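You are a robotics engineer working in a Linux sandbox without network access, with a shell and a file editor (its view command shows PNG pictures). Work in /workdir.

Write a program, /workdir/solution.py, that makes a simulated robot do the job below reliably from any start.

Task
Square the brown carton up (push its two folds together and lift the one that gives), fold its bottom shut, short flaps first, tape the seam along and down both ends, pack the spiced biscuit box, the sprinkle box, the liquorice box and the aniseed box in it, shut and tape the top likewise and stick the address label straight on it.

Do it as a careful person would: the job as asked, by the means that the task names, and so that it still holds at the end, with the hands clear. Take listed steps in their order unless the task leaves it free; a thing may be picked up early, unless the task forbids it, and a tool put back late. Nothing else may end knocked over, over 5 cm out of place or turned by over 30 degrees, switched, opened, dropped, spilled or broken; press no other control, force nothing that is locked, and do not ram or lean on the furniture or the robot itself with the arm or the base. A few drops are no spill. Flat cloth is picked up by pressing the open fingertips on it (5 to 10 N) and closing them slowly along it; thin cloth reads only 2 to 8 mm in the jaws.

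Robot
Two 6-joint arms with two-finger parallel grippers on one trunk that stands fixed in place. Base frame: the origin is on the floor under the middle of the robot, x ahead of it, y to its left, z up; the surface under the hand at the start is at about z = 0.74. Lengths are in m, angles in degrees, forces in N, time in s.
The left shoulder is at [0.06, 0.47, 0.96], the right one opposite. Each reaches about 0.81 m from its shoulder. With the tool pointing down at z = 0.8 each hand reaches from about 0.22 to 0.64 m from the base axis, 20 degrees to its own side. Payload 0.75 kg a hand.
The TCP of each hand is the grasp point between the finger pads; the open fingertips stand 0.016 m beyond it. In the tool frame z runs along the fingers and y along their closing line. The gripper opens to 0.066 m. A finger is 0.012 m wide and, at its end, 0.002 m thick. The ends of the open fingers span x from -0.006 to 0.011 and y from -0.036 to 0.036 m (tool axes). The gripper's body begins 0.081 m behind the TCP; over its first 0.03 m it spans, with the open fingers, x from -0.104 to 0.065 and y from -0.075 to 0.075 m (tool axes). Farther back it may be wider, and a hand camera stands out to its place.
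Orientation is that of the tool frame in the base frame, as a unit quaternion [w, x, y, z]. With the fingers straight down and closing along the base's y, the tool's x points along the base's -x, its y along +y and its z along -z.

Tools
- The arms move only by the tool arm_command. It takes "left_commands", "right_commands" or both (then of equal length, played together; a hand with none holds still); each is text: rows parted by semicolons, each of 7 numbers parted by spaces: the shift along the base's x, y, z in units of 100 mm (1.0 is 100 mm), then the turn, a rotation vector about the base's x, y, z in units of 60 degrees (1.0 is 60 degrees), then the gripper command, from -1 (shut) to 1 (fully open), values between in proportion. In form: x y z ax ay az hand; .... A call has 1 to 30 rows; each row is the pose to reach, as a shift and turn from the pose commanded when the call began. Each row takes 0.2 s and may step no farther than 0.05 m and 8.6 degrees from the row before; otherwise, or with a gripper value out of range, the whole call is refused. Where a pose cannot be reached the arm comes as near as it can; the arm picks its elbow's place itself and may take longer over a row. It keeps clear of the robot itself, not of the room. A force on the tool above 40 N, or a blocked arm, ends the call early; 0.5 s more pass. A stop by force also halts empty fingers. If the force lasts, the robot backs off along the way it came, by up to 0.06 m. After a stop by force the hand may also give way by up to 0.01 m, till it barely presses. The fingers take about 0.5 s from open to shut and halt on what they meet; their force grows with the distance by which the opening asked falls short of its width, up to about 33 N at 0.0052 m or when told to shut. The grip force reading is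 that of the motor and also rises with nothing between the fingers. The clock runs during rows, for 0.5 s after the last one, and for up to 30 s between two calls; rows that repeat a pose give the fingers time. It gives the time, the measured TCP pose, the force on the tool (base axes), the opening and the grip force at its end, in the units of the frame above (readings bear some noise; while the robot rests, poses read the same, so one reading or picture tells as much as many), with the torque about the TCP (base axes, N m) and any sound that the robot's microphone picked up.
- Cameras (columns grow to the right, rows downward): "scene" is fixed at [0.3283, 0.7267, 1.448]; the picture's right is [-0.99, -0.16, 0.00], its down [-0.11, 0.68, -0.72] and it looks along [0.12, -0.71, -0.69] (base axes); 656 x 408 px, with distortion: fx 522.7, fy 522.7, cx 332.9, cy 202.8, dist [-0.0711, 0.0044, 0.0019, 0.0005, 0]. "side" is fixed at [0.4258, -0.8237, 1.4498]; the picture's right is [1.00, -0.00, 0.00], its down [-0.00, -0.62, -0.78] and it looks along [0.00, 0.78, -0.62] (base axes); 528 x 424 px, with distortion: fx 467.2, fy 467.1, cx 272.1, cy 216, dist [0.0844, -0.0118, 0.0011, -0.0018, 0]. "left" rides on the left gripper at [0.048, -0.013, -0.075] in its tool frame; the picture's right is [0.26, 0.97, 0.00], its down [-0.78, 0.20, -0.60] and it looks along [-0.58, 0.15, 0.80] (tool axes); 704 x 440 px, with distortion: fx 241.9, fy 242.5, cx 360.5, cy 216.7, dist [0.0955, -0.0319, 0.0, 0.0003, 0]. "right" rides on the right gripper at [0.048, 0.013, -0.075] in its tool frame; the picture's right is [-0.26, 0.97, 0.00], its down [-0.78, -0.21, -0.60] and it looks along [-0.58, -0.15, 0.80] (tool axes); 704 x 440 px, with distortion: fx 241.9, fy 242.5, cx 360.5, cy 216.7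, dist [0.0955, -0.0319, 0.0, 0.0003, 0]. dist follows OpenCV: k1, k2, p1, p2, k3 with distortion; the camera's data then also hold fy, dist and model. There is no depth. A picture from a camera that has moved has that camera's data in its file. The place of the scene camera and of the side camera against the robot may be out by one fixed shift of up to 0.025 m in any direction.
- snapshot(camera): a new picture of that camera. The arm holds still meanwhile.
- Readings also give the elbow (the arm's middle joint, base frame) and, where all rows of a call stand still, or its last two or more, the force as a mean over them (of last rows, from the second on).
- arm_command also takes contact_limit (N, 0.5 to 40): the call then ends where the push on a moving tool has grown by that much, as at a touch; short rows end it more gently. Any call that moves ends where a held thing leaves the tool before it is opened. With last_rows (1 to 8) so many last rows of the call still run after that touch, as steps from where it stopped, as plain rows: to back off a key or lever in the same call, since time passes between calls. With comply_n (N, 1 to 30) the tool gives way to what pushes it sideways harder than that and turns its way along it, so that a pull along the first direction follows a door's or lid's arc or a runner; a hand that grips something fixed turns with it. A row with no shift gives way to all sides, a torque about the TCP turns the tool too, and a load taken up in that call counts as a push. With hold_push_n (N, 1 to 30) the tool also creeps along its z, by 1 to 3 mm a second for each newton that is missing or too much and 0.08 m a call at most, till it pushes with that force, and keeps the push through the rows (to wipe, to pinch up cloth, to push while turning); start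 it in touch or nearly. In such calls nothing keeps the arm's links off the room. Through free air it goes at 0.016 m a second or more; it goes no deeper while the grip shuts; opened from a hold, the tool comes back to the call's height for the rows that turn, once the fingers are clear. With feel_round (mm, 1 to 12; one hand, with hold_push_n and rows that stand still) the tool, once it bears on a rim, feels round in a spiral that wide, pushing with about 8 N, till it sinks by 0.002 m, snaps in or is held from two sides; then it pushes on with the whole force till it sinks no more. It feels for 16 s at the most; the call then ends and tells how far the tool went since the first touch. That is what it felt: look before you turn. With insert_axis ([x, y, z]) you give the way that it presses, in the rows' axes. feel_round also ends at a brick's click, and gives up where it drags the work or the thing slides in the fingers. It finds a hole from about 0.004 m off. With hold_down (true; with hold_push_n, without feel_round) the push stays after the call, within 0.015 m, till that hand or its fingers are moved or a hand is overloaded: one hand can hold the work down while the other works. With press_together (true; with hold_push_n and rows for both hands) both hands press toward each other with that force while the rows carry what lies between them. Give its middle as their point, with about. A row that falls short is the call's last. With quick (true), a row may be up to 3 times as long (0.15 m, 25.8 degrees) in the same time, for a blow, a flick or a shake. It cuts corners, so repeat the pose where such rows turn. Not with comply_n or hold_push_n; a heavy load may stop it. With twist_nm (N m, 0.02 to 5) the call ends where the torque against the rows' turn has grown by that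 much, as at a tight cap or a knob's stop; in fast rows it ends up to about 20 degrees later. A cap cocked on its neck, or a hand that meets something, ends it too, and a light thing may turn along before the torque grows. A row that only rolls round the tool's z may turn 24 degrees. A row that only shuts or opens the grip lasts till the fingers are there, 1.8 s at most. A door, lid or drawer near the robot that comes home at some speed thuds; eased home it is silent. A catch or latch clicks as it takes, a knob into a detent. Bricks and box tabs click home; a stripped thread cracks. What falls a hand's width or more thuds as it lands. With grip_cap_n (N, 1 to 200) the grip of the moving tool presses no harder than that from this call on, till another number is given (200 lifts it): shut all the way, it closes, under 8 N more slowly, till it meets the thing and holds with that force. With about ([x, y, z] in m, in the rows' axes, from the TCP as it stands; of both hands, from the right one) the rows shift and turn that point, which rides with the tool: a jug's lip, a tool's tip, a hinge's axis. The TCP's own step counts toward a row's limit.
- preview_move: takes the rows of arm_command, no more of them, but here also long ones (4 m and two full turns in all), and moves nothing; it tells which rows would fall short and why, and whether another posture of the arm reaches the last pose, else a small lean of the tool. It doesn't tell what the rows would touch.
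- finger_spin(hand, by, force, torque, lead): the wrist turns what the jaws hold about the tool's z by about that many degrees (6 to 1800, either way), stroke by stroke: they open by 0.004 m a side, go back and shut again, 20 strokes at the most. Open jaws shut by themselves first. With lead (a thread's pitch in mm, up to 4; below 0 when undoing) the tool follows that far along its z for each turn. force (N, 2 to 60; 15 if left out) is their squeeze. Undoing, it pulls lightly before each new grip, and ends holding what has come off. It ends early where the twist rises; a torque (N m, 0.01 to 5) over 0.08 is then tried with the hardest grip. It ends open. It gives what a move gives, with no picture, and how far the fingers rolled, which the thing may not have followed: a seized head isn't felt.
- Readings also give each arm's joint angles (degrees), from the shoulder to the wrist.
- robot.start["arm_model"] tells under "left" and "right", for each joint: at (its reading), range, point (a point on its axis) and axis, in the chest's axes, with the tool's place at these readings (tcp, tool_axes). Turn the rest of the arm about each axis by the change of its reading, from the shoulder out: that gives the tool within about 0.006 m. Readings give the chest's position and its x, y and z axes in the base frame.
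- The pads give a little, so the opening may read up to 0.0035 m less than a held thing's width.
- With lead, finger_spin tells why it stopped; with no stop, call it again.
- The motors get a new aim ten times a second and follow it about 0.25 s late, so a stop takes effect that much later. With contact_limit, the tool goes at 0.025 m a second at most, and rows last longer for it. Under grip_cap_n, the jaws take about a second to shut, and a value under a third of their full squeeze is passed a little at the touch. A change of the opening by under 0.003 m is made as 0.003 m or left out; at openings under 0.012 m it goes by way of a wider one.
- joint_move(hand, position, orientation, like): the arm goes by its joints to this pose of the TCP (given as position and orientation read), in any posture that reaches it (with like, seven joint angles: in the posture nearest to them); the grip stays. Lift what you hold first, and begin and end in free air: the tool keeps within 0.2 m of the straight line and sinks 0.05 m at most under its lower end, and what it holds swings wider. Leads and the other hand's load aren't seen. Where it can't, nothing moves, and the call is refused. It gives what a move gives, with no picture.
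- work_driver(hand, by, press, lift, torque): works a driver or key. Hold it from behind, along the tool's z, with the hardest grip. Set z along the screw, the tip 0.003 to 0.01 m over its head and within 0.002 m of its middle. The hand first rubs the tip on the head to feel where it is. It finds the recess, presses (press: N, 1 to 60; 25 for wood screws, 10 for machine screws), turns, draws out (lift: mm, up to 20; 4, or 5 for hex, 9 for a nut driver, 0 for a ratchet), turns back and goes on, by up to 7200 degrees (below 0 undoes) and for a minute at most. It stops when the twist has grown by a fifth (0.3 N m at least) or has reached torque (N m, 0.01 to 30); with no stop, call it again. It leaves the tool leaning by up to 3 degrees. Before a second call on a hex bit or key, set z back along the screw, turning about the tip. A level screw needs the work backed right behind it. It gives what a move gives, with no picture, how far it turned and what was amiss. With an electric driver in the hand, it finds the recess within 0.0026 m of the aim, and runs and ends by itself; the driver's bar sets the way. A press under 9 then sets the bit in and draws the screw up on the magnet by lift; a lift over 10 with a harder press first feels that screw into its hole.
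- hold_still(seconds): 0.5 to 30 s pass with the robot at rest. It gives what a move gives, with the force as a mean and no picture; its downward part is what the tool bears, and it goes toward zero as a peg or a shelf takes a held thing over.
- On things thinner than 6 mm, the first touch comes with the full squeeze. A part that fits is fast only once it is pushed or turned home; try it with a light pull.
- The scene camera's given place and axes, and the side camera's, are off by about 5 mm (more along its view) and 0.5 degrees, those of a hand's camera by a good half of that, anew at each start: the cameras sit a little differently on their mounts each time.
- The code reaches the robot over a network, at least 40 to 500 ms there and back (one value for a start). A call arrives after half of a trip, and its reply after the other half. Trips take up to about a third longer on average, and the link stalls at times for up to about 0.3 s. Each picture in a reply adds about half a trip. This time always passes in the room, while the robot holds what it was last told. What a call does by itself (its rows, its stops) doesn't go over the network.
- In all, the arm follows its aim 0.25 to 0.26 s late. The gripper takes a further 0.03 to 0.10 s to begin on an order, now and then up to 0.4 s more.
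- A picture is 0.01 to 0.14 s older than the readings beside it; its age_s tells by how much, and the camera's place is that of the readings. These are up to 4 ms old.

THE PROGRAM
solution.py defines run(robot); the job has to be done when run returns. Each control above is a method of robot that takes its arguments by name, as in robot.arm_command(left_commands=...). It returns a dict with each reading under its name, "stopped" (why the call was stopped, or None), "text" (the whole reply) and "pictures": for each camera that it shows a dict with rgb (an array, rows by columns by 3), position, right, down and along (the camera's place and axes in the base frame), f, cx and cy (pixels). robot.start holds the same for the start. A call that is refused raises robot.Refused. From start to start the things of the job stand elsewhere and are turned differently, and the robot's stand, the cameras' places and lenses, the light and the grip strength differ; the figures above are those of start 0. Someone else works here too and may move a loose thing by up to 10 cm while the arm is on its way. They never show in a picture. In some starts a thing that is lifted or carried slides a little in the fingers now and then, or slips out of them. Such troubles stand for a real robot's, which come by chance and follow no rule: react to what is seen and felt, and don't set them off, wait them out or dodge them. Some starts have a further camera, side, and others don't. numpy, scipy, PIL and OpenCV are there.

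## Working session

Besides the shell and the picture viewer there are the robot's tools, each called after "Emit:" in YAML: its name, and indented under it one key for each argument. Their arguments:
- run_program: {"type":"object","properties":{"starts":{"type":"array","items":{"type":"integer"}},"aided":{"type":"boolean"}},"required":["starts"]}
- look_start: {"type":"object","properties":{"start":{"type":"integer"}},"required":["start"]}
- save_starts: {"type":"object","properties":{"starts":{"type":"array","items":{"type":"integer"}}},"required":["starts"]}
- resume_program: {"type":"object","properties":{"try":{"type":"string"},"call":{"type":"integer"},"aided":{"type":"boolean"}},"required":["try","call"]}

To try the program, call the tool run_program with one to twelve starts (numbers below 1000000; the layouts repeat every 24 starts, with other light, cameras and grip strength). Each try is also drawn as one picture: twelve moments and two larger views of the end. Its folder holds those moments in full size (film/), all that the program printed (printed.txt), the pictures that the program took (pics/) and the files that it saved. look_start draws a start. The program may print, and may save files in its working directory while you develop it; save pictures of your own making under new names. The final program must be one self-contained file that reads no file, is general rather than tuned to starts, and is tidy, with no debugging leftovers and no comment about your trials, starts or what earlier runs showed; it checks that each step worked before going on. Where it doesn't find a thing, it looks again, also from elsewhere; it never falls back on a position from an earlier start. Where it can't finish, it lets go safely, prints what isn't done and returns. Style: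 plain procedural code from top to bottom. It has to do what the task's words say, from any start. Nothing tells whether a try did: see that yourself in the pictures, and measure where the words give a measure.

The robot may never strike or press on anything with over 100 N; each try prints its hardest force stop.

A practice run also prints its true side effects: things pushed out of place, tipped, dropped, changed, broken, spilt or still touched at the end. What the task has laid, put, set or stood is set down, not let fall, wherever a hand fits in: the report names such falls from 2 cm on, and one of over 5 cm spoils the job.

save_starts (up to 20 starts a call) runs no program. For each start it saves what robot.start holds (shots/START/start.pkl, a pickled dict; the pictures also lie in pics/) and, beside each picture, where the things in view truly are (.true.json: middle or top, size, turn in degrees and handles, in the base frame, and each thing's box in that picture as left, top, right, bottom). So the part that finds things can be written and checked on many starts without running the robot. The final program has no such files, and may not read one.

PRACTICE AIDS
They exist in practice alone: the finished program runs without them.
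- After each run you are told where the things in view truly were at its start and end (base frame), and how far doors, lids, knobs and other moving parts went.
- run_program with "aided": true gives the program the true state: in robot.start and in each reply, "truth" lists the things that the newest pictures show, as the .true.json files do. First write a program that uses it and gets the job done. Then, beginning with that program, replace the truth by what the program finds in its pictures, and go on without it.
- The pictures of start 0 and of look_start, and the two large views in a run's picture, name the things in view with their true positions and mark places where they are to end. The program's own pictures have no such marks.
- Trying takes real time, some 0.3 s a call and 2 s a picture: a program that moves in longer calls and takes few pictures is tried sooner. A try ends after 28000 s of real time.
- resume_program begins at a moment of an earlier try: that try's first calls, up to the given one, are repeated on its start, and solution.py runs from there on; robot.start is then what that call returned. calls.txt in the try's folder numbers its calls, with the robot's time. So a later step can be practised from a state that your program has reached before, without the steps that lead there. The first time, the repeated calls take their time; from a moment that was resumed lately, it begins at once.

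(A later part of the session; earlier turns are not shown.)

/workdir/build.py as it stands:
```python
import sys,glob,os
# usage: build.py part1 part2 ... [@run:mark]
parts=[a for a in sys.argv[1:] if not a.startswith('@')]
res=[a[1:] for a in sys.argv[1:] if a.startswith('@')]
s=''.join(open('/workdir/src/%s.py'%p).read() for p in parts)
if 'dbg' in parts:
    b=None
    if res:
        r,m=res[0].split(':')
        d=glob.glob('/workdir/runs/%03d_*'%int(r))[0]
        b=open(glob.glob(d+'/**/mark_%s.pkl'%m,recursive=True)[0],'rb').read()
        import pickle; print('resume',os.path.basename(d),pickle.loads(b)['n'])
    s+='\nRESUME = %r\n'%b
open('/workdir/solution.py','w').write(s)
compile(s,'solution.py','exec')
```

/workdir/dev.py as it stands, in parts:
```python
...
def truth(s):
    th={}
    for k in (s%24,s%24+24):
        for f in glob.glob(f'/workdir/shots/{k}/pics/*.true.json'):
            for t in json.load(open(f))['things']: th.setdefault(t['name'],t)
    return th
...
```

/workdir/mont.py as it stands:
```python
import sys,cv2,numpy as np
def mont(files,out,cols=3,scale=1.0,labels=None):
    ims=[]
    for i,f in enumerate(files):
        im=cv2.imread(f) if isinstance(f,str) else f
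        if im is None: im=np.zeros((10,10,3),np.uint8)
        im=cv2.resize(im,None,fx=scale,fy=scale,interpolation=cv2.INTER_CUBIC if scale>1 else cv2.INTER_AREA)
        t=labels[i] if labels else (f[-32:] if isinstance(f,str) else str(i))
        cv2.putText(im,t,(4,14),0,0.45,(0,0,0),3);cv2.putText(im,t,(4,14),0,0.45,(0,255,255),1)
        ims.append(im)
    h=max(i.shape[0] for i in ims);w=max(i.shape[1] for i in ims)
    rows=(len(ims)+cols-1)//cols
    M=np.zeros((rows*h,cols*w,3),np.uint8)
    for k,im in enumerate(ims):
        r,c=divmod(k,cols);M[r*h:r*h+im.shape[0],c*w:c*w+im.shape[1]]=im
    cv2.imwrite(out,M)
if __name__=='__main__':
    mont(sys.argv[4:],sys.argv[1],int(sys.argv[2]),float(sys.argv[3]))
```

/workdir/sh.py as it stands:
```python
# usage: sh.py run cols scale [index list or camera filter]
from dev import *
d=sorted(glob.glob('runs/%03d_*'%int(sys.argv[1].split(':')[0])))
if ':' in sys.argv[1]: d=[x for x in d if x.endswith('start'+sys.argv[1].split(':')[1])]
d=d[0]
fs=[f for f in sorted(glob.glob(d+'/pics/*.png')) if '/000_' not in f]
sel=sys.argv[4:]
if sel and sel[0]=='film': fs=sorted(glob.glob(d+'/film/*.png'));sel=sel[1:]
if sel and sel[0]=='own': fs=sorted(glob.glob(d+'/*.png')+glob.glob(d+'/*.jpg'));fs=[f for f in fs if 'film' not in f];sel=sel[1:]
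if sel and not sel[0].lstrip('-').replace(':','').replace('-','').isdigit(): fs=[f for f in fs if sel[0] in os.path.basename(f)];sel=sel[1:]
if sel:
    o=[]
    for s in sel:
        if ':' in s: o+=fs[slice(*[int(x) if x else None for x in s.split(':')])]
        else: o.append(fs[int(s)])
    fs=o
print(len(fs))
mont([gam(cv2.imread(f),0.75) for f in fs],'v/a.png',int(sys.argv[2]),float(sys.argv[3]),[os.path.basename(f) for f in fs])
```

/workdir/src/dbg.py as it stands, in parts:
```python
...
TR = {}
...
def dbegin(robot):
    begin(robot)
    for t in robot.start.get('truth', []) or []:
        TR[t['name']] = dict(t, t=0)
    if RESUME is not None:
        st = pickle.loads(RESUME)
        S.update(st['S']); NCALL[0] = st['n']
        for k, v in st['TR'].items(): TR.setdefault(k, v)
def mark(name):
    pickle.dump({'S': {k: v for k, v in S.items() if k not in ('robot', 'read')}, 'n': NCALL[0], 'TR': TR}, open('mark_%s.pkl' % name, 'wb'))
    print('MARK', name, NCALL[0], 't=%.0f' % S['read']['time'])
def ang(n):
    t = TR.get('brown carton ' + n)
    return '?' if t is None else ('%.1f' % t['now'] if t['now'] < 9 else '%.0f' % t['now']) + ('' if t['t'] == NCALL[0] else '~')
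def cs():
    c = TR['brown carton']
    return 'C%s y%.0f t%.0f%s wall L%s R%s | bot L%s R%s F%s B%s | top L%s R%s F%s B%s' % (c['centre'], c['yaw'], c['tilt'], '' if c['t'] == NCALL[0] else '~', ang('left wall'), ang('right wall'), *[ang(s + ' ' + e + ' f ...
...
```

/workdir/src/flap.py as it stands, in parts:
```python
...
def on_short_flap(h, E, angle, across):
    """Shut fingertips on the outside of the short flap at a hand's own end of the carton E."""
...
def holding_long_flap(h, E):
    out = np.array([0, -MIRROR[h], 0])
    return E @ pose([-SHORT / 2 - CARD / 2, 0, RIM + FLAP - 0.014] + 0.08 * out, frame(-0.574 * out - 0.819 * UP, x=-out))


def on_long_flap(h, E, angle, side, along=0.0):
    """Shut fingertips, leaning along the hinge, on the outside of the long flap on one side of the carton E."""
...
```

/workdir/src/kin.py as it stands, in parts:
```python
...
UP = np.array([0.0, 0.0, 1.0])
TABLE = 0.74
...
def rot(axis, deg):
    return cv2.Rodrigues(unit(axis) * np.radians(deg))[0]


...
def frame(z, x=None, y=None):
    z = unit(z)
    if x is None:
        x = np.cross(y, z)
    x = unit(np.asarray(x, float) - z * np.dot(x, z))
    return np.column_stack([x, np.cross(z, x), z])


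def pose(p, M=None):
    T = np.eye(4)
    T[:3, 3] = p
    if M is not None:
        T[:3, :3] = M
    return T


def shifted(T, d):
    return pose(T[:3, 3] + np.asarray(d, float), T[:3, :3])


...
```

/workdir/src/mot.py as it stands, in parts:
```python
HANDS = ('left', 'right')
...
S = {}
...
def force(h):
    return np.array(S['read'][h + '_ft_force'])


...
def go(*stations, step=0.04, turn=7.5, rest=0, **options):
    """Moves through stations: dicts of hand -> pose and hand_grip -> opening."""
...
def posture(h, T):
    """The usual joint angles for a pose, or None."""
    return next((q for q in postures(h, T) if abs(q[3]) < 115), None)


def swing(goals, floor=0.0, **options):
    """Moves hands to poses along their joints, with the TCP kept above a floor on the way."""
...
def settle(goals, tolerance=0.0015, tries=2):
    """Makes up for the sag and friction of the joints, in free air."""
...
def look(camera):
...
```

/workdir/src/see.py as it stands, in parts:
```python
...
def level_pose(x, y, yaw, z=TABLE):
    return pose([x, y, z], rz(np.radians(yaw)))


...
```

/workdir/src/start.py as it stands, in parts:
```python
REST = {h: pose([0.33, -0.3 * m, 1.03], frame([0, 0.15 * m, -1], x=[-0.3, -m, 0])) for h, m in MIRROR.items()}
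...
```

```bash
cd /workdir && for r in 049 050 051 052; do echo "== $r"; sed -n '/^def run/,/^RESUME/p' runs/${r}_start18/solution.py | grep -v '^RESUME' | cut -c1-260; cut -c1-150 runs/${r}_start18/printed.txt | tail -14; done
```

```text
== 049
def run(robot):
    dbegin(robot)
    E=level_pose(0.380,-0.064,-1,TABLE+0.1372)
    M=frame([0,-0.574,-0.819],x=[0,-1,0])
    H=E@pose([-0.0868,0.08,0.1372-0.014],M)
    h='right'
    X=lambda a:np.interp(a,[45,90],[-0.055,0])
    swing({'left':shifted(H,0.07*UP),h:shifted(flap_tip(h,E,0.12,-25,X(0)),0.06*UP)},floor=1.04)
    go({'left':H,'right_grip':0.0,h:flap_tip(h,E,0.12,-25,X(0))},step=0.015,rest=1);settle({'left':H});go({'left_grip':0,'rows':4})
    print(cs(),hs('left'))
    back=-20
    for top in (15,45,90,120,150):
        go(*[{h:flap_tip(h,E,0.12,a,X(a))} for a in range(back+5,top+1,10)],{h:flap_tip(h,E,0.12,top,X(top))},step=0.01,rest=2);print(top,cs()[:75],'F',force('left').round(),force('right').round())
        if top==90: look('scene')
        back=max(top-80,-20)
        go(*[{h:flap_tip(h,E,0.12,a,X(a))} for a in range(top,back-1,-10)],step=0.012,rest=2);print('rel',cs()[:75])
    go({h:shifted(S['aim'][h],0.1*UP)})
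    for k in range(2): wait(10);print(cs()[:75])
    look('scene');look('side')
    mark('short')

C[0.292, -0.062, 0.876] y-91 t90 wall L82 R82 | bot L0.0 R-0.0 F-0.1 B0.0 | top L0.0 R0.0 F0.8 B0.2~ l p[0.293 0.019 0.997] e[2 2 0] r[0.2 0.2 0.1] F[
15 C[0.292, -0.062, 0.876] y-91 t90 wall L82 R82 | bot L0.0 R14 F-0.0 B0.0 | t F [0. 2. 2.] [-5. -7. -1.]
rel C[0.292, -0.062, 0.876] y-91 t90 wall L83 R83 | bot L0.0 R1.3 F0.0 B0.0 | t
45 C[0.294, -0.062, 0.876] y-91 t90 wall L97 R97 | bot L0.0 R31 F-1.5 B-0.0 |  F [-1.  5.  4.] [ -2. -12.   4.]
rel C[0.292, -0.062, 0.876] y-91 t90 wall L96 R96 | bot L0.0 R13 F-0.3 B-0.0 | 
90 C[0.302, -0.059, 0.876] y-88 t90 wall L92 R92 | bot L0.0 R82 F-0.7 B-0.0 |  F [1. 2. 2.] [-6. -5.  6.]
rel C[0.291, -0.062, 0.876] y-91 t90 wall L92 R92 | bot L0.0 R43 F0.3 B-0.0 | t
120 C[0.293, -0.062, 0.876] y-90 t90 wall L88 R88 | bot L0.0 R112 F0.1 B-0.0 |  F [-1. -0.  0.] [-4. -3.  2.]
rel C[0.292, -0.062, 0.876] y-91 t90 wall L89 R89 | bot L0.0 R59 F0.3 B-0.0 | t
150 C[0.291, -0.063, 0.876] y-92 t90 wall L87 R87 | bot L0.0 R134 F-0.0 B-0.0 | F [1. 0. 1.] [-3. -0.  4.]
rel C[0.29, -0.063, 0.876] y-92 t90 wall L88 R88 | bot L0.0 R72 F0.2 B-0.0 | to
C[0.29, -0.063, 0.876] y-92 t90 wall L88 R88 | bot L0.0 R72 F0.2 B-0.0 | to
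C[0.29, -0.063, 0.876] y-92 t90 wall L88 R88 | bot L0.0 R72 F0.2 B-0.0 | to
MARK short 102 t=223
== 050
def run(robot):
    dbegin(robot)
    E=level_pose(0.377,-0.069,-1,TABLE+0.1372)
    go({'left_grip':0.05,'rows':3},{'left':shifted(S['aim']['left'],-0.06*S['aim']['left'][:3,2])})
    h='left';H=holding_long_flap('right',E)
    X=lambda a:np.interp(a,[45,90],[-0.055,0])
    swing({h:shifted(on_short_flap(h,E,-25,X(0)),0.08*UP)},floor=1.06)
    swing({'right':shifted(H,-0.06*H[:3,2])},floor=1.04)
    go({'right_grip':0.05,'rows':2},{'right':H,'left_grip':0.0,h:on_short_flap(h,E,-25,X(0))},step=0.015,rest=1);settle({'right':H});go({'right_grip':0,'rows':4})
    print(cs(),hs('right'))
    back=-20
    for top in (90,150,170,185):
        go(*[{h:on_short_flap(h,E,a,X(a))} for a in range(back+5,top+1,10)],{h:on_short_flap(h,E,top,X(top))},step=0.01,rest=2);print(top,cs()[:75],'F',force('left').round(),force('right').round())
        back=top
    go(*[{h:on_short_flap(h,E,a,X(a))} for a in range(top,60,-10)],step=0.012,rest=2);print('rel',cs()[:75])
    go({h:shifted(S['aim'][h],0.1*UP),'right_grip':0.05,'rows':3},{'right':shifted(H,-0.06*H[:3,2])})
    print(cs());mark('short')
    sd={'left':1,'right':-1}
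    swing({h:shifted(on_long_flap(h,E,-25,sd[h]),0.07*UP) for h in HANDS},floor=1.05)
    go({'left_grip':0,'right_grip':0,**{h:on_long_flap(h,E,-25,sd[h]) for h in HANDS}},step=0.02)
    for top in (0,15,30,45,60,75,90):
        go({h:on_long_flap(h,E,top,sd[h]) for h in HANDS},step=0.006,rest=1);print(top,cs()[:75],'F',force('left').round(),force('right').round())
    look('scene');look('side')

C[0.286, -0.066, 0.876] y-90 t90 wall L88 R88 | bot L51 R72 F0.8 B-0.0 | top L0.0 R0.0~ F3.7 B0.7~
MARK short 114 t=255
Traceback (most recent call last):
  File "solution.py", line 764, in run
    swing({h:shifted(on_long_flap(h,E,-25,sd[h]),0.07*UP) for h in HANDS},floor=1.05)
    ~~~~~^^^^^^^^^^^^^^^^^^^^^^^^^^^^^^^^^^^^^^^^^^^^^^^^^^^^^^^^^^^^^^^^^^^^^^^^^^^^
  File "solution.py", line 308, in swing
    way = [fk(h, a + (b - a) * s) for s in np.linspace(0, 1, 9)]
                      ~~^~~
TypeError: unsupported operand type(s) for -: 'NoneType' and 'float'
== 051
def run(robot):
    dbegin(robot)
    E=level_pose(0.373,-0.068,0,TABLE+0.1372)
    sd={'left':-1,'right':1}
    swing({h:shifted(on_long_flap(h,E,-25,sd[h]),0.045*UP) for h in HANDS},floor=1.05)
    go({'left_grip':0,'right_grip':0,**{h:on_long_flap(h,E,-25,sd[h]) for h in HANDS}},step=0.02)
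    for top in (-8,0,8,15,22,30,45,60,75,90):
        go({h:on_long_flap(h,E,top,sd[h]) for h in HANDS},step=0.006,rest=1);print(top,cs()[:80],'F',force('left').round(),force('right').round())
        if max(np.linalg.norm(force(h)) for h in HANDS)>28: break
    look('scene');look('side')

-8 C[0.293, -0.066, 0.876] y-88 t90 wall L88 R88 | bot L51 R72 F0.8 B0.7 | top L0.0 F [-4.  6. -1.] [9. 4. 1.]
0 C[0.287, -0.066, 0.876] y-88 t90 wall L88 R88 | bot L51 R72 F1.0 B1.2 | top L0.0 F [-5.  6. -2.] [10.  4.  1.]
8 C[0.286, -0.068, 0.876] y-89 t90 wall L89 R89 | bot L51 R72 F2.5 B4.7 | top L0.0 F [-6.  7. -3.] [10.  5.  1.]
15 C[0.284, -0.071, 0.876] y-90 t90 wall L89 R89 | bot L51 R72 F2.6 B4.7 | top L0.0 F [-10.   6.  -0.] [13.  4.  2.]
22 C[0.282, -0.074, 0.876] y-90 t90 wall L89 R89 | bot L51 R72 F2.7 B4.7 | top L0.0 F [-12.   8.  -1.] [15.  4.  2.]
30 C[0.28, -0.079, 0.876] y-89 t90 wall L89 R89 | bot L51 R72 F2.7 B4.8 | top L0.0~ F [-15.   8.   2.] [17.  5.  5.]
45 C[0.276, -0.087, 0.876] y-89 t90 wall L89 R89 | bot L51 R72 F3.1 B4.5 | top L0.0 F [-20.   9.   8.] [22.  4.  8.]
60 C[0.274, -0.093, 0.876] y-88 t90 wall L90 R90 | bot L51 R72 F3.6 B4.0 | top L0.0 F [-21.  12.  15.] [26.  5. 14.]
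== 052
def run(robot):
    dbegin(robot)
    E=level_pose(0.377,-0.069,-1,TABLE+0.1372)
    h='right'
    swing({h:shifted(on_short_flap(h,E,40,0),0.07*UP)},floor=1.04)
    back=50
    for top,hold in ((135,0),(135,15),(155,0),(170,0),(182,0)):
        go(*[{h:on_short_flap(h,E,a,0.002)} for a in range(back+5,top+1,10)],{h:on_short_flap(h,E,top,0.002)},step=0.01,rest=2)
        if hold: wait(hold)
        print(top,cs()[:75],'F',force('left').round(),force('right').round())
        go(*[{h:on_short_flap(h,E,a,0.002)} for a in range(top,back,-10)],step=0.015,rest=2);print('rel',cs()[30:75])
        if force(h)[2]>25: break
    mark('short')

135 C[0.288, -0.064, 0.876] y-92 t90 wall L87 R87 | bot L0.0 R123 F0.1 B-0.0 |  F [ 1. -1. -1.] [-3. -3.  2.]
rel 90 wall L88 R88 | bot L0.0 R72 F0.2 B-0.0 | t
135 C[0.287, -0.064, 0.876] y-92 t90 wall L87 R87 | bot L0.0 R124 F0.2 B-0.0 |  F [-1. -1.  1.] [-1. -1.  3.]
rel 90 wall L88 R88 | bot L0.0 R72 F0.3 B-0.0 | t
155 C[0.285, -0.066, 0.876] y-93 t90 wall L87 R87 | bot L0.0 R130 F-0.0 B-0.1 | F [ 0. -3. -0.] [-2.  4.  4.]
rel 90 wall L88 R88 | bot L0.0 R75 F0.1 B-0.1 | t
170 C[0.281, -0.067, 0.876] y-94 t90 wall L87 R87 | bot L0.0 R137 F-0.3 B-0.2 | F [ 1. -6. -0.] [-2.  8.  6.]
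rel 90 wall L88 R88 | bot L0.0 R79 F0.1 B-0.2 | t
182 C[0.277, -0.07, 0.876] y-96 t90 wall L87 R87 | bot L0.0 R136 F-1.4 B-0.2 |  F [  0. -10.  -1.] [ 2. 17.  7.]
rel 90 wall L88 R88 | bot L0.0 R88 F0.1 B-0.2 | t
MARK short 114 t=291
```

View /workdir/runs/053_start18/pics/164_scene.png

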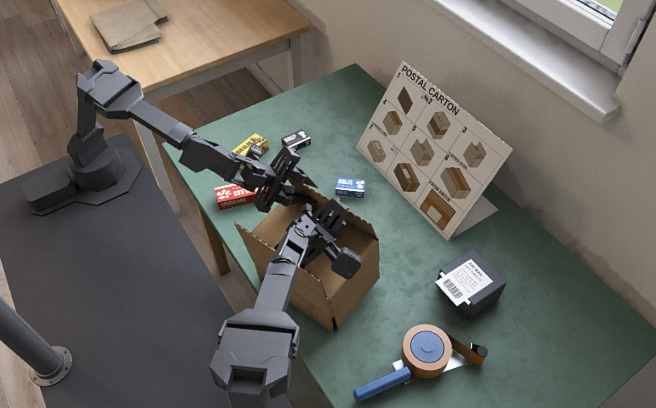

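```bash
cd /workdir && python3 -c "
from dev import *
t=truth(18)
for k,v in t.items():
    if 'carton' in k and ('left' in k or k=='brown carton') or 'tape' in k or 'label' in k: print(k,{a:b for a,b in v.items() if a not in('name','box')})
"; tail -20 runs/052_start18/calls.txt | cut -c1-200
```

```text
brown carton {'centre': [0.45, 0.035, 0.742], 'size': [0.24, 0.101, 0.004], 'yaw': -90.0, 'tilt': 0, 'foot_top_z': [0.74, 0.743]}
address label {'centre': [0.665, -0.32, 0.815], 'size': [0.076, 0.114, 0.0], 'yaw': -90.0, 'tilt': 0, 'foot_top_z': [0.814, 0.816]}
brown carton left bottom flap {'centre': [0.36, 0.07, 0.749], 'handles': [[0.325, 0.043, 0.75]], 'moves': 'turns', 'axis': [0.0, -1.0, 0.03], 'pivot': [0.403, 0.07, 0.749], 'now': 0.0, 'shut_open': [90.0, 0.0]}
brown carton left wall {'centre': [0.45, 0.07, 0.749], 'moves': 'turns', 'axis': [-1.0, 0.0, 0.0], 'pivot': [0.45, -0.015, 0.75], 'now': 2.0, 'shut_open': [90.0, 0.0]}
brown carton left top flap {'centre': [0.54, 0.07, 0.749], 'handles': [[0.575, 0.07, 0.749]], 'moves': 'turns', 'axis': [0.0, 1.0, -0.03], 'pivot': [0.497, 0.07, 0.749], 'now': 0.0, 'shut_open': [90.0, 0.0]}
95 190.7 s arm_command
96 196.6 s arm_command
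97 200.0 s arm_command
98 201.4 s arm_command
99 212.1 s hold_still
100 223.0 s hold_still
101 223.3 s snapshot
102 223.7 s snapshot
103 229.6 s arm_command
104 236.0 s arm_command
105 239.0 s arm_command
106 243.8 s arm_command
107 259.6 s hold_still
108 262.6 s arm_command
109 268.2 s arm_command
110 271.6 s arm_command
111 277.4 s arm_command
112 281.1 s arm_command
113 287.2 s arm_command
114 291.2 s arm_command
```

```bash
cd /workdir && cat > src/e3.py <<'EOF'
def run(robot):
    dbegin(robot)
    E=level_pose(0.372,-0.072,-2,TABLE+0.1372)
    h='right'
    A=S['aim']['left']
    print(cs()[:75])
    for d in ([0,0,0],):
        go({h:shifted(S['aim'][h],0.06*UP)})
    for t in (3,-3,6,-6,0):
        go({'left':pose(A[:3,3],rot(UP,t)@A[:3,:3])},rest=2);print(t,cs()[:75])
    for a in (100,110):
        go({h:on_short_flap(h,E,60,0.002)},{h:on_short_flap(h,E,a,0.002)},step=0.015,rest=2);print(a,cs()[:75])
        go({h:on_short_flap(h,E,50,0.002)},step=0.015,rest=2);print('rel',cs()[:75])
    for a in (150,150,150):
        go(*[{h:on_short_flap(h,E,b,0.002)} for b in range(60,a+1,10)],step=0.015,rest=2);print(a,cs()[:75])
        go(*[{h:on_short_flap(h,E,b,0.002)} for b in range(a,49,-10)],step=0.015,rest=2);print('rel',cs()[:75])
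    look('side')
EOF
python3 build.py kin cam mot see dbg start sq stand flap e3 @52:short
```

```text
resume 052_start18 114
```

Emit:
resume_program:
  try: "052_start18"
  call: 114
  aided: true

```text
start 18: the program ran to its end; ended at 331 s after 17 calls; force stops 0; side effects: parcel front bottom is still touched; picture: runs/054_start18/film.png
truly, at the start (base frame, m): brown carton middle [0.45, 0.035, 0.742], turned -90.0 degrees; spiced biscuit box middle [0.371, 0.256, 0.76], turned 163.0 degrees; brown carton inside top [0.405, 0.035, 0.828], turned -90.0 degrees; sprinkle box middle [0.468, 0.392, 0.76], turned 17.0 degrees; liquorice box middle [0.609, 0.355, 0.755], turned 0.0 degrees; aniseed box middle [0.637, 0.107, 0.756], turned -41.0 degrees; address label middle [0.665, -0.32, 0.815], turned -90.0 degrees; brown carton front bottom flap middle [0.356, 0.035, 0.742], turned to 0.0 degrees (shut 90.0, open 0.0); brown carton back bottom flap middle [0.356, -0.135, 0.752], turned to 0.0 degrees (shut 90.0, open 0.0); brown carton left bottom flap middle [0.36, 0.07, 0.749], turned to 0.0 degrees (shut 90.0, open 0.0); brown carton right bottom flap middle [0.36, -0.17, 0.745], turned to -0.0 degrees (shut 90.0, open 0.0); brown carton back wall middle [0.45, -0.135, 0.752], turned to 178.0 degrees (shut 90.0, open 0.0); brown carton left wall middle [0.45, 0.07, 0.749], turned to 2.0 degrees (shut 90.0, open 0.0); brown carton right wall middle [0.45, -0.17, 0.745], turned to 2.0 degrees (shut 90.0, open 0.0); brown carton left top flap middle [0.54, 0.07, 0.749], turned to 0.0 degrees (shut 90.0, open 0.0); brown carton front top flap middle [0.544, 0.035, 0.742], turned to 0.0 degrees (shut 90.0, open 0.0)
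truly, at the end (base frame, m): brown carton middle [0.285, -0.065, 0.877], turned -92.0 degrees; spiced biscuit box middle [0.371, 0.256, 0.76], turned 163.0 degrees; brown carton inside top [0.371, -0.068, 0.921], turned -92.0 degrees; sprinkle box middle [0.468, 0.392, 0.76], turned 17.0 degrees; liquorice box middle [0.609, 0.355, 0.755], turned 0.0 degrees; aniseed box middle [0.639, 0.107, 0.756], turned -42.0 degrees; address label middle [0.665, -0.32, 0.815], turned -90.0 degrees; brown carton right bottom flap middle [0.37, -0.151, 0.93], turned to 81.1 degrees (shut 90.0, open 0.0); brown carton front bottom flap middle [0.285, -0.065, 0.97], turned to 0.2 degrees (shut 90.0, open 0.0); brown carton left bottom flap middle [0.376, 0.05, 0.966], turned to 0.0 degrees (shut 90.0, open 0.0); brown carton back bottom flap middle [0.458, -0.078, 0.97], turned to -0.2 degrees (shut 90.0, open 0.0); brown carton right wall middle [0.366, -0.193, 0.877], turned to 87.7 degrees (shut 90.0, open 0.0); brown carton left wall middle [0.376, 0.05, 0.877], turned to 87.7 degrees (shut 90.0, open 0.0); brown carton back wall middle [0.458, -0.078, 0.876], turned to 92.3 degrees (shut 90.0, open 0.0); brown carton right top flap middle [0.366, -0.193, 0.787], turned to 0.0 degrees (shut 90.0, open 0.0); brown carton front top flap middle [0.285, -0.065, 0.783], turned to 0.8 degrees (shut 90.0, open 0.0)
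truly, parts that move: brown carton front bottom flap turns from 90 (shut) to 0 (open) degrees: 0 at the start, -1.4 to 0.4 on the way, 0.2 at the end; brown carton back bottom flap turns from 90 (shut) to 0 (open) degrees: 0 at the start, -0.2 to 0 on the way, -0.2 at the end; brown carton left bottom flap turns from 90 (shut) to 0 (open) degrees: 0 at the start, 0 to 0 on the way, 0 at the end; brown carton right bottom flap turns from 90 (shut) to 0 (open) degrees: -0 at the start, -0 to 136.7 on the way, 81.1 at the end; brown carton back wall turns from 90 (shut) to 0 (open) degrees: 178 at the start, 91.3 to 178 on the way, 92.3 at the end; brown carton left wall turns from 90 (shut) to 0 (open) degrees: 2 at the start, 2 to 88.7 on the way, 87.7 at the end; brown carton right wall turns from 90 (shut) to 0 (open) degrees: 2 at the start, 2 to 88.7 on the way, 87.7 at the end; brown carton left top flap turns from 90 (shut) to 0 (open) degrees: 0 at the start, 0 to 0 on the way, 0 at the end
C[0.284, -0.068, 0.876] y-92 t90~ wall L88~ R88~ | bot L0.0~ R88~ F0.1~ B-0
3 C[0.294, -0.065, 0.877] y-89 t90 wall L88 R88 | bot L0.0 R88 F0.2 B-0.2 | t
-3 C[0.288, -0.062, 0.877] y-94 t90 wall L88 R88 | bot L0.0 R81 F0.1 B-0.2 | t
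6 C[0.298, -0.065, 0.877] y-86 t90 wall L88 R88 | bot L0.0 R81 F0.3 B-0.2 | t
-6 C[0.283, -0.062, 0.878] y-97 t90 wall L88 R88 | bot L0.0 R81 F-0.1 B-0.2 | 
0 C[0.293, -0.063, 0.877] y-92 t89 wall L88 R88 | bot L0.0 R81 F0.4 B-0.2 | t
100 C[0.293, -0.063, 0.877] y-91 t90 wall L89 R89 | bot L0.0 R98 F-0.2 B-0.2 | 
rel C[0.292, -0.063, 0.877] y-92 t90 wall L88 R88 | bot L0.0 R92 F-0.2 B-0.2 | 
110 C[0.292, -0.063, 0.876] y-92 t90 wall L88 R88 | bot L0.0 R107 F-0.3 B-0.2 |
rel C[0.292, -0.063, 0.876] y-92 t90 wall L88 R88 | bot L0.0 R81 F-0.3 B-0.2 | 
150 C[0.287, -0.064, 0.876] y-93 t90 wall L87 R87 | bot L0.0 R134 F-0.5 B-0.2 |
rel C[0.287, -0.064, 0.876] y-92 t90 wall L88 R88 | bot L0.0 R81 F-0.0 B-0.2 | 
150 C[0.285, -0.065, 0.876] y-93 t90 wall L87 R87 | bot L0.0 R135 F-0.2 B-0.2 |
rel C[0.286, -0.064, 0.877] y-92 t90 wall L88 R88 | bot L0.0 R81 F0.1 B-0.2 | t
150 C[0.283, -0.065, 0.877] y-93 t90 wall L87 R87 | bot L0.0 R134 F-0.1 B-0.2 |
rel C[0.284, -0.065, 0.877] y-92 t90 wall L88 R88 | bot L0.0 R81 F0.2 B-0.2 | t
```

```bash
cd /workdir && cut -c1-170 runs/050_start18/printed.txt | head -12; python3 sh.py 50 4 0.5 film 2:10
```

```text
C[0.29, -0.063, 0.876] y-91 t90 wall L88 R88 | bot L0.0 R72 F0.0 B-0.0 | top L0.0 R0.0~ F0.8 B0.7~ r p[ 0.288 -0.148  0.999] e[-1  1  1] r[ 0.2 -0.2  0.2] F[1 2 5] w2.5
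90 C[0.298, -0.066, 0.876] y-94 t90 wall L89 R89 | bot L84 R72 F-0.8 B-0.0 | t F [-7.  8.  0.] [ 1. -2.  4.]
150 C[0.295, -0.066, 0.876] y-93 t90 wall L90 R90 | bot L89 R72 F-0.2 B-0.0 | t F [ 0. -2. 35.] [-0. -1.  3.]
170 C[0.285, -0.065, 0.875] y-90 t89 wall L92 R92 | bot L89 R72 F1.7 B-0.0 | to F [-8.  3. 35.] [-4. -2.  2.]
  STOP 112 stopped in row 3 (left hand): the force on the tool passed its limit at 48 N (the readings are from after the stop); the commanded pose is now the measured one
185 C[0.284, -0.062, 0.876] y-90 t90 wall L89 R89 | bot L85 R72 F0.8 B-0.0 | to F [-5.  8. -1.] [-0.  1.  0.]
  STOP 113 stopped in row 8 (left hand): the force on the tool passed its limit at 43 N (the readings are from after the stop); the commanded pose is now the measured one
rel C[0.283, -0.061, 0.876] y-90 t90 wall L90 R90 | bot L88 R72 F0.9 B-0.0 | to
  TEXT 114 left hand out of reach, approached as far as the arm can: row 2 (row 2: the arm is stretched; short by 0.011 m and 1.0 degrees)
C[0.286, -0.066, 0.876] y-90 t90 wall L88 R88 | bot L51 R72 F0.8 B-0.0 | top L0.0 R0.0~ F3.7 B0.7~
MARK short 114 t=255
Traceback (most recent call last):
8
```

View /workdir/v/a.png

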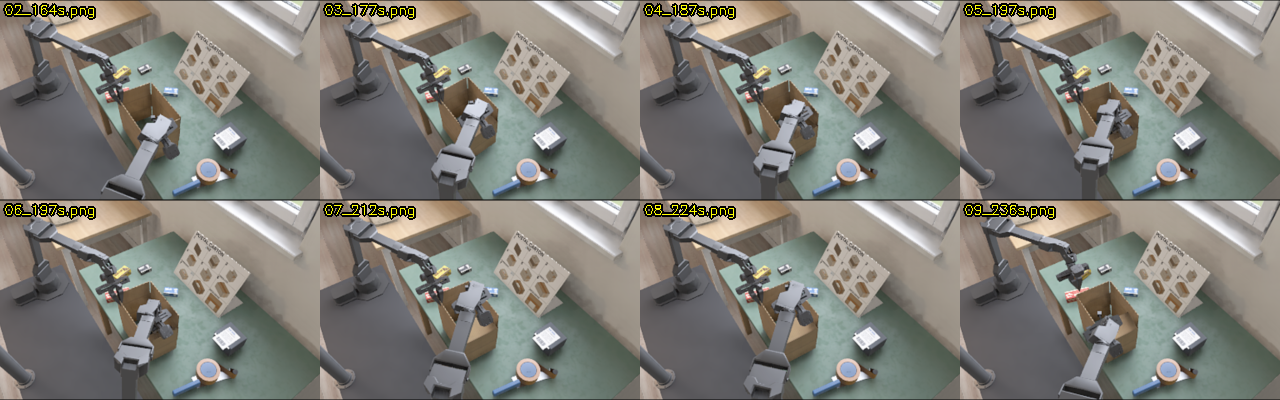

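```bash
cd /workdir && cat >> src/dbg.py <<'EOF'
def trueE(z=None):
    c=TR['brown carton'];w=TR['brown carton left wall']['now']
    F=level_pose(*c['centre'][:2],c['yaw']+90,c['centre'][2] if z is None else z)
    return F@pose([0.0868*np.sin(np.radians(w)),-0.0868*np.cos(np.radians(w)),0])
def fl(): return 'C%s y%.0f t%.0f w%s L%s R%s F%s B%s'%(TR['brown carton']['centre'],TR['brown carton']['yaw'],TR['brown carton']['tilt'],ang('left wall'),*[ang(s+' '+S.get('end','bottom')+' flap') for s in ('left','right','front','back')])
def ff(): return 'F%s%s'%(force('left').round().astype(int),force('right').round().astype(int))
EOF
cat > src/e3.py <<'EOF'
def run(robot):
    dbegin(robot)
    go({'right':shifted(S['aim']['right'],0.06*UP)})
    go({'left_grip':0.05,'rows':3},{'left':shifted(S['aim']['left'],-0.06*S['aim']['left'][:3,2])})
    E=trueE(TABLE+0.1372);print(E[:3,3],fl())
    h='left';H=holding_long_flap('right',E)
    X=lambda a:np.interp(a,[45,90],[-0.04,0])
    swing({h:shifted(on_short_flap(h,E,-25,X(0)),0.08*UP)},floor=1.06)
    swing({'right':shifted(H,-0.06*H[:3,2])},floor=1.04)
    go({'right_grip':0.05,'rows':2},{'right':H,'left_grip':0.0,h:on_short_flap(h,E,-25,X(0))},step=0.015,rest=1);settle({'right':H});go({'right_grip':0,'rows':4})
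    back=-20
    for top in (75,95,120,150,165):
        if top>80: E=trueE(TABLE+0.1372)
        go(*[{h:on_short_flap(h,E,a,X(a))} for a in range(back+5,top+1,10)],{h:on_short_flap(h,E,top,X(top))},step=0.01,rest=2);print(top,fl(),ff())
        back=top
    go(*[{h:on_short_flap(h,E,a,X(a))} for a in range(top,60,-10)],step=0.012,rest=2);print('rel',fl())
    go({h:shifted(S['aim'][h],0.1*UP),'right_grip':0.05,'rows':3},{'right':shifted(H,-0.06*H[:3,2])})
    print(fl());mark('short')
    E=trueE(TABLE+0.1372)
    sd={'left':-1,'right':1}
    swing({h:shifted(on_long_flap(h,E,-25,sd[h]),0.045*UP) for h in HANDS},floor=1.05)
    go({'left_grip':0,'right_grip':0,**{h:on_long_flap(h,E,-25,sd[h]) for h in HANDS}},step=0.02)
    for top in (0,10,20,30,45,60,75,90):
        go({h:on_long_flap(h,E,top,sd[h]) for h in HANDS},step=0.006,rest=1);print(top,fl(),ff())
        if max(np.linalg.norm(force(h)) for h in HANDS)>28: break
    look('scene');look('side')
EOF
python3 build.py kin cam mot see dbg start sq stand flap e3 @52:short
```

```text
resume 052_start18 114
```

Emit:
resume_program:
  try: "052_start18"
  call: 114
  aided: true

```text
start 18: the program ran to its end; ended at 355 s after 26 calls; force stops 0; side effects: parcel back bottom is still touched; parcel front bottom is still touched; picture: runs/055_start18/film.png
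truly, at the start (base frame, m): brown carton middle [0.45, 0.035, 0.742], turned -90.0 degrees; spiced biscuit box middle [0.371, 0.256, 0.76], turned 163.0 degrees; brown carton inside top [0.405, 0.035, 0.828], turned -90.0 degrees; sprinkle box middle [0.468, 0.392, 0.76], turned 17.0 degrees; liquorice box middle [0.609, 0.355, 0.755], turned 0.0 degrees; aniseed box middle [0.637, 0.107, 0.756], turned -41.0 degrees; address label middle [0.665, -0.32, 0.815], turned -90.0 degrees; brown carton front bottom flap middle [0.356, 0.035, 0.742], turned to 0.0 degrees (shut 90.0, open 0.0); brown carton back bottom flap middle [0.356, -0.135, 0.752], turned to 0.0 degrees (shut 90.0, open 0.0); brown carton left bottom flap middle [0.36, 0.07, 0.749], turned to 0.0 degrees (shut 90.0, open 0.0); brown carton right bottom flap middle [0.36, -0.17, 0.745], turned to -0.0 degrees (shut 90.0, open 0.0); brown carton back wall middle [0.45, -0.135, 0.752], turned to 178.0 degrees (shut 90.0, open 0.0); brown carton left wall middle [0.45, 0.07, 0.749], turned to 2.0 degrees (shut 90.0, open 0.0); brown carton right wall middle [0.45, -0.17, 0.745], turned to 2.0 degrees (shut 90.0, open 0.0); brown carton left top flap middle [0.54, 0.07, 0.749], turned to 0.0 degrees (shut 90.0, open 0.0); brown carton front top flap middle [0.544, 0.035, 0.742], turned to 0.0 degrees (shut 90.0, open 0.0)
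truly, at the end (base frame, m): brown carton middle [0.28, -0.077, 0.876], turned -93.0 degrees; spiced biscuit box middle [0.371, 0.256, 0.76], turned 163.0 degrees; sprinkle box middle [0.468, 0.392, 0.76], turned 17.0 degrees; liquorice box middle [0.609, 0.355, 0.755], turned 0.0 degrees; aniseed box middle [0.639, 0.107, 0.756], turned -42.0 degrees; address label middle [0.665, -0.32, 0.815], turned -90.0 degrees; brown carton back bottom flap middle [0.411, -0.084, 0.936], turned to 78.1 degrees (shut 90.0, open 0.0); brown carton front bottom flap middle [0.322, -0.079, 0.936], turned to 78.7 degrees (shut 90.0, open 0.0); brown carton left bottom flap middle [0.371, -0.003, 0.924], turned to 89.1 degrees (shut 90.0, open 0.0); brown carton right bottom flap middle [0.362, -0.16, 0.924], turned to 89.1 degrees (shut 90.0, open 0.0); brown carton back wall middle [0.453, -0.086, 0.876], turned to 89.9 degrees (shut 90.0, open 0.0); brown carton left wall middle [0.373, 0.04, 0.876], turned to 90.1 degrees (shut 90.0, open 0.0); brown carton right wall middle [0.36, -0.203, 0.876], turned to 90.1 degrees (shut 90.0, open 0.0); brown carton back top flap middle [0.453, -0.086, 0.783], turned to 0.3 degrees (shut 90.0, open 0.0); brown carton front top flap middle [0.28, -0.077, 0.783], turned to 0.6 degrees (shut 90.0, open 0.0); brown carton left top flap middle [0.373, 0.04, 0.787], turned to 0.0 degrees (shut 90.0, open 0.0)
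truly, parts that move: brown carton front bottom flap turns from 90 (shut) to 0 (open) degrees: 0 at the start, -1 to 78.7 on the way, 78.7 at the end; brown carton back bottom flap turns from 90 (shut) to 0 (open) degrees: 0 at the start, -0.2 to 78.1 on the way, 78.1 at the end; brown carton left bottom flap turns from 90 (shut) to 0 (open) degrees: 0 at the start, -0.1 to 157.2 on the way, 89.1 at the end; brown carton right bottom flap turns from 90 (shut) to 0 (open) degrees: -0 at the start, -0 to 89.1 on the way, 89.1 at the end; brown carton back wall turns from 90 (shut) to 0 (open) degrees: 178 at the start, 87.8 to 178 on the way, 89.9 at the end; brown carton left wall turns from 90 (shut) to 0 (open) degrees: 2 at the start, 2 to 92.2 on the way, 90.1 at the end; brown carton right wall turns from 90 (shut) to 0 (open) degrees: 2 at the start, 2 to 92.2 on the way, 90.1 at the end; brown carton left top flap turns from 90 (shut) to 0 (open) degrees: 0 at the start, 0 to 0 on the way, 0 at the end
[ 0.3706 -0.0735  0.8772] C[0.284, -0.067, 0.876] y-92 t90 w88 L-0.1 R88 F0.1 B-0.2
75 C[0.289, -0.069, 0.876] y-94 t90 w88 L70 R81 F-0.8 B-0.2 F[-6 12  1][ 0 -3  3]
95 C[0.289, -0.069, 0.876] y-94 t90 w88 L88 R81 F-1.0 B-0.2 F[-6  9  1][ 0 -1  2]
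120 C[0.288, -0.068, 0.876] y-94 t90 w90 L110 R81 F-0.9 B-0.2 F[-3  4  2][ 0 -1  3]
150 C[0.283, -0.066, 0.876] y-92 t90 w92 L136 R81 F-0.7 B-0.2 F[-6  8 -1][1 1 2]
165 C[0.283, -0.066, 0.876] y-91 t90 w92 L157 R81 F-0.7 B-0.2 F[-2  0  1][0 1 1]
rel C[0.282, -0.066, 0.876] y-91 t90 w89 L86 R81 F-0.6 B-0.2
C[0.282, -0.066, 0.876] y-91 t90 w89 L86 R81 F-0.6 B-0.2
MARK short 128 t=332
0 C[0.281, -0.066, 0.876] y-93 t90 w89 L86 R81 F4.4 B4.5 F[-4  5 -2][9 5 1]
10 C[0.281, -0.067, 0.876] y-94 t90 w90 L86 R81 F8.3 B9 F[-7  8  0][10  3  1]
20 C[0.281, -0.068, 0.876] y-95 t90 w90 L86 R81 F13 B14 F[-8  8  0][12  4  2]
30 C[0.281, -0.071, 0.876] y-95 t90 w90 L86 R81 F16 B17 F[-11  11   3][13  3  4]
45 C[0.279, -0.078, 0.876] y-95 t90 w90 L86 R82 F18 B19 F[-16  12  10][17  1  9]
60 C[0.279, -0.082, 0.876] y-94 t90 w90 L86 R83 F23 B22 F[-17  14  16][18  0 13]
75 C[0.28, -0.077, 0.876] y-93 t90 w90 L88 R88 F62 B56 F[-2 -1  6][3 1 4]
90 C[0.28, -0.077, 0.876] y-93 t90 w90 L89 R89 F78 B78 F[-1 -3  6][3 0 6]
```

```bash
cd /workdir && cat > src/e3.py <<'EOF'
def run(robot):
    dbegin(robot)
    E=trueE(TABLE+0.1372)
    sd={'left':-1,'right':1}
    swing({h:shifted(on_long_flap(h,E,-25,sd[h]),0.045*UP) for h in HANDS},floor=1.05)
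    go({'left_grip':0,'right_grip':0,**{h:on_long_flap(h,E,-25,sd[h]) for h in HANDS}},step=0.02)
    for top in (0,20,40,60,75,90,100):
        go({h:on_long_flap(h,E,top,sd[h]) for h in HANDS},step=0.006,rest=1)
    print(top,fl(),ff())
    go({h:on_long_flap(h,E,60,sd[h]) for h in HANDS},{h:shifted(on_long_flap(h,E,30,sd[h]),0.04*UP) for h in HANDS},step=0.015)
    print(fl())
    swing({'left':shifted(REST['left'],0.05*UP),'right':shifted(REST['right'],0.05*UP)},floor=1.05)
    print(fl());mark('creased')
    G=level_pose(0.459,-0.393,-10)
    for p,z,x in (([0.04,-0.02,0.17],[0.3,0,-1],[-1,0,0]),([0.07,-0.14,0.10],[0.1,0.35,-1],[0,-1,0]),([0.12,0.10,0.11],[0,-0.3,-1],[0,1,0]),([-0.12,-0.02,0.15],[0.1,0,-1],[1,0,0])):
        T=G@pose(p,frame(z,x=x))
        if posture('right',T) is None: print('no',p);continue
        swing({'right':T},floor=0.88,rest=1);look('right')
EOF
python3 build.py kin cam mot see dbg start sq stand flap e3 @55:short
```

```text
resume 055_start18 128
```

Emit:
resume_program:
  try: "055_start18"
  call: 128
  aided: true

```text
start 18: the program ran to its end; ended at 387 s after 20 calls; force stops 0; side effects: none; picture: runs/056_start18/film.png
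truly, at the start (base frame, m): brown carton middle [0.45, 0.035, 0.742], turned -90.0 degrees; spiced biscuit box middle [0.371, 0.256, 0.76], turned 163.0 degrees; brown carton inside top [0.405, 0.035, 0.828], turned -90.0 degrees; sprinkle box middle [0.468, 0.392, 0.76], turned 17.0 degrees; liquorice box middle [0.609, 0.355, 0.755], turned 0.0 degrees; aniseed box middle [0.637, 0.107, 0.756], turned -41.0 degrees; address label middle [0.665, -0.32, 0.815], turned -90.0 degrees; brown carton front bottom flap middle [0.356, 0.035, 0.742], turned to 0.0 degrees (shut 90.0, open 0.0); brown carton back bottom flap middle [0.356, -0.135, 0.752], turned to 0.0 degrees (shut 90.0, open 0.0); brown carton left bottom flap middle [0.36, 0.07, 0.749], turned to 0.0 degrees (shut 90.0, open 0.0); brown carton right bottom flap middle [0.36, -0.17, 0.745], turned to -0.0 degrees (shut 90.0, open 0.0); brown carton back wall middle [0.45, -0.135, 0.752], turned to 178.0 degrees (shut 90.0, open 0.0); brown carton left wall middle [0.45, 0.07, 0.749], turned to 2.0 degrees (shut 90.0, open 0.0); brown carton right wall middle [0.45, -0.17, 0.745], turned to 2.0 degrees (shut 90.0, open 0.0); brown carton left top flap middle [0.54, 0.07, 0.749], turned to 0.0 degrees (shut 90.0, open 0.0); brown carton front top flap middle [0.544, 0.035, 0.742], turned to 0.0 degrees (shut 90.0, open 0.0)
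truly, at the end (base frame, m): brown carton middle [0.279, -0.074, 0.876], turned -93.0 degrees; spiced biscuit box middle [0.371, 0.256, 0.76], turned 163.0 degrees; brown carton inside top [0.366, -0.079, 0.921], turned -93.0 degrees; sprinkle box middle [0.468, 0.392, 0.76], turned 17.0 degrees; liquorice box middle [0.609, 0.355, 0.755], turned 0.0 degrees; aniseed box middle [0.639, 0.107, 0.756], turned -42.0 degrees; address label middle [0.665, -0.32, 0.815], turned -90.0 degrees; blue tape gun middle [0.459, -0.393, 0.769], turned -10.0 degrees; brown carton right wall middle [0.359, -0.201, 0.876], turned to 89.2 degrees (shut 90.0, open 0.0); brown carton right top flap middle [0.359, -0.201, 0.787], turned to 0.0 degrees (shut 90.0, open 0.0); brown carton right bottom flap middle [0.362, -0.158, 0.925], turned to 87.7 degrees (shut 90.0, open 0.0); brown carton front bottom flap middle [0.31, -0.075, 0.958], turned to 44.7 degrees (shut 90.0, open 0.0); brown carton back bottom flap middle [0.422, -0.084, 0.957], turned to 45.8 degrees (shut 90.0, open 0.0); brown carton back wall middle [0.452, -0.086, 0.876], turned to 90.8 degrees (shut 90.0, open 0.0); brown carton left wall middle [0.373, 0.042, 0.876], turned to 89.2 degrees (shut 90.0, open 0.0); brown carton front top flap middle [0.28, -0.074, 0.783], turned to 1.1 degrees (shut 90.0, open 0.0)
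truly, parts that move: brown carton front bottom flap turns from 90 (shut) to 0 (open) degrees: 0 at the start, -1 to 87.6 on the way, 44.7 at the end; brown carton back bottom flap turns from 90 (shut) to 0 (open) degrees: 0 at the start, -0.2 to 90.3 on the way, 45.8 at the end; brown carton left bottom flap turns from 90 (shut) to 0 (open) degrees: 0 at the start, -0.1 to 157.2 on the way, 87.6 at the end; brown carton right bottom flap turns from 90 (shut) to 0 (open) degrees: -0 at the start, -0 to 90 on the way, 87.7 at the end; brown carton back wall turns from 90 (shut) to 0 (open) degrees: 178 at the start, 87.8 to 178 on the way, 90.8 at the end; brown carton left wall turns from 90 (shut) to 0 (open) degrees: 2 at the start, 2 to 92.2 on the way, 89.2 at the end; brown carton right wall turns from 90 (shut) to 0 (open) degrees: 2 at the start, 2 to 92.2 on the way, 89.2 at the end; brown carton left top flap turns from 90 (shut) to 0 (open) degrees: 0 at the start, 0 to 0 on the way, 0 at the end
100 C[0.28, -0.076, 0.876] y-93 t90 w90 L90 R90 F88 B90 F[ 0 -4  6][-2 -4  8]
C[0.279, -0.074, 0.876] y-93 t90 w89 L88 R88 F45 B46
C[0.279, -0.074, 0.876] y-93 t90 w89 L88 R88 F45 B46
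MARK creased 139 t=362
```

```bash
cd /workdir && python3 sh.py 56 2 1.0 right
```

```text
4
```

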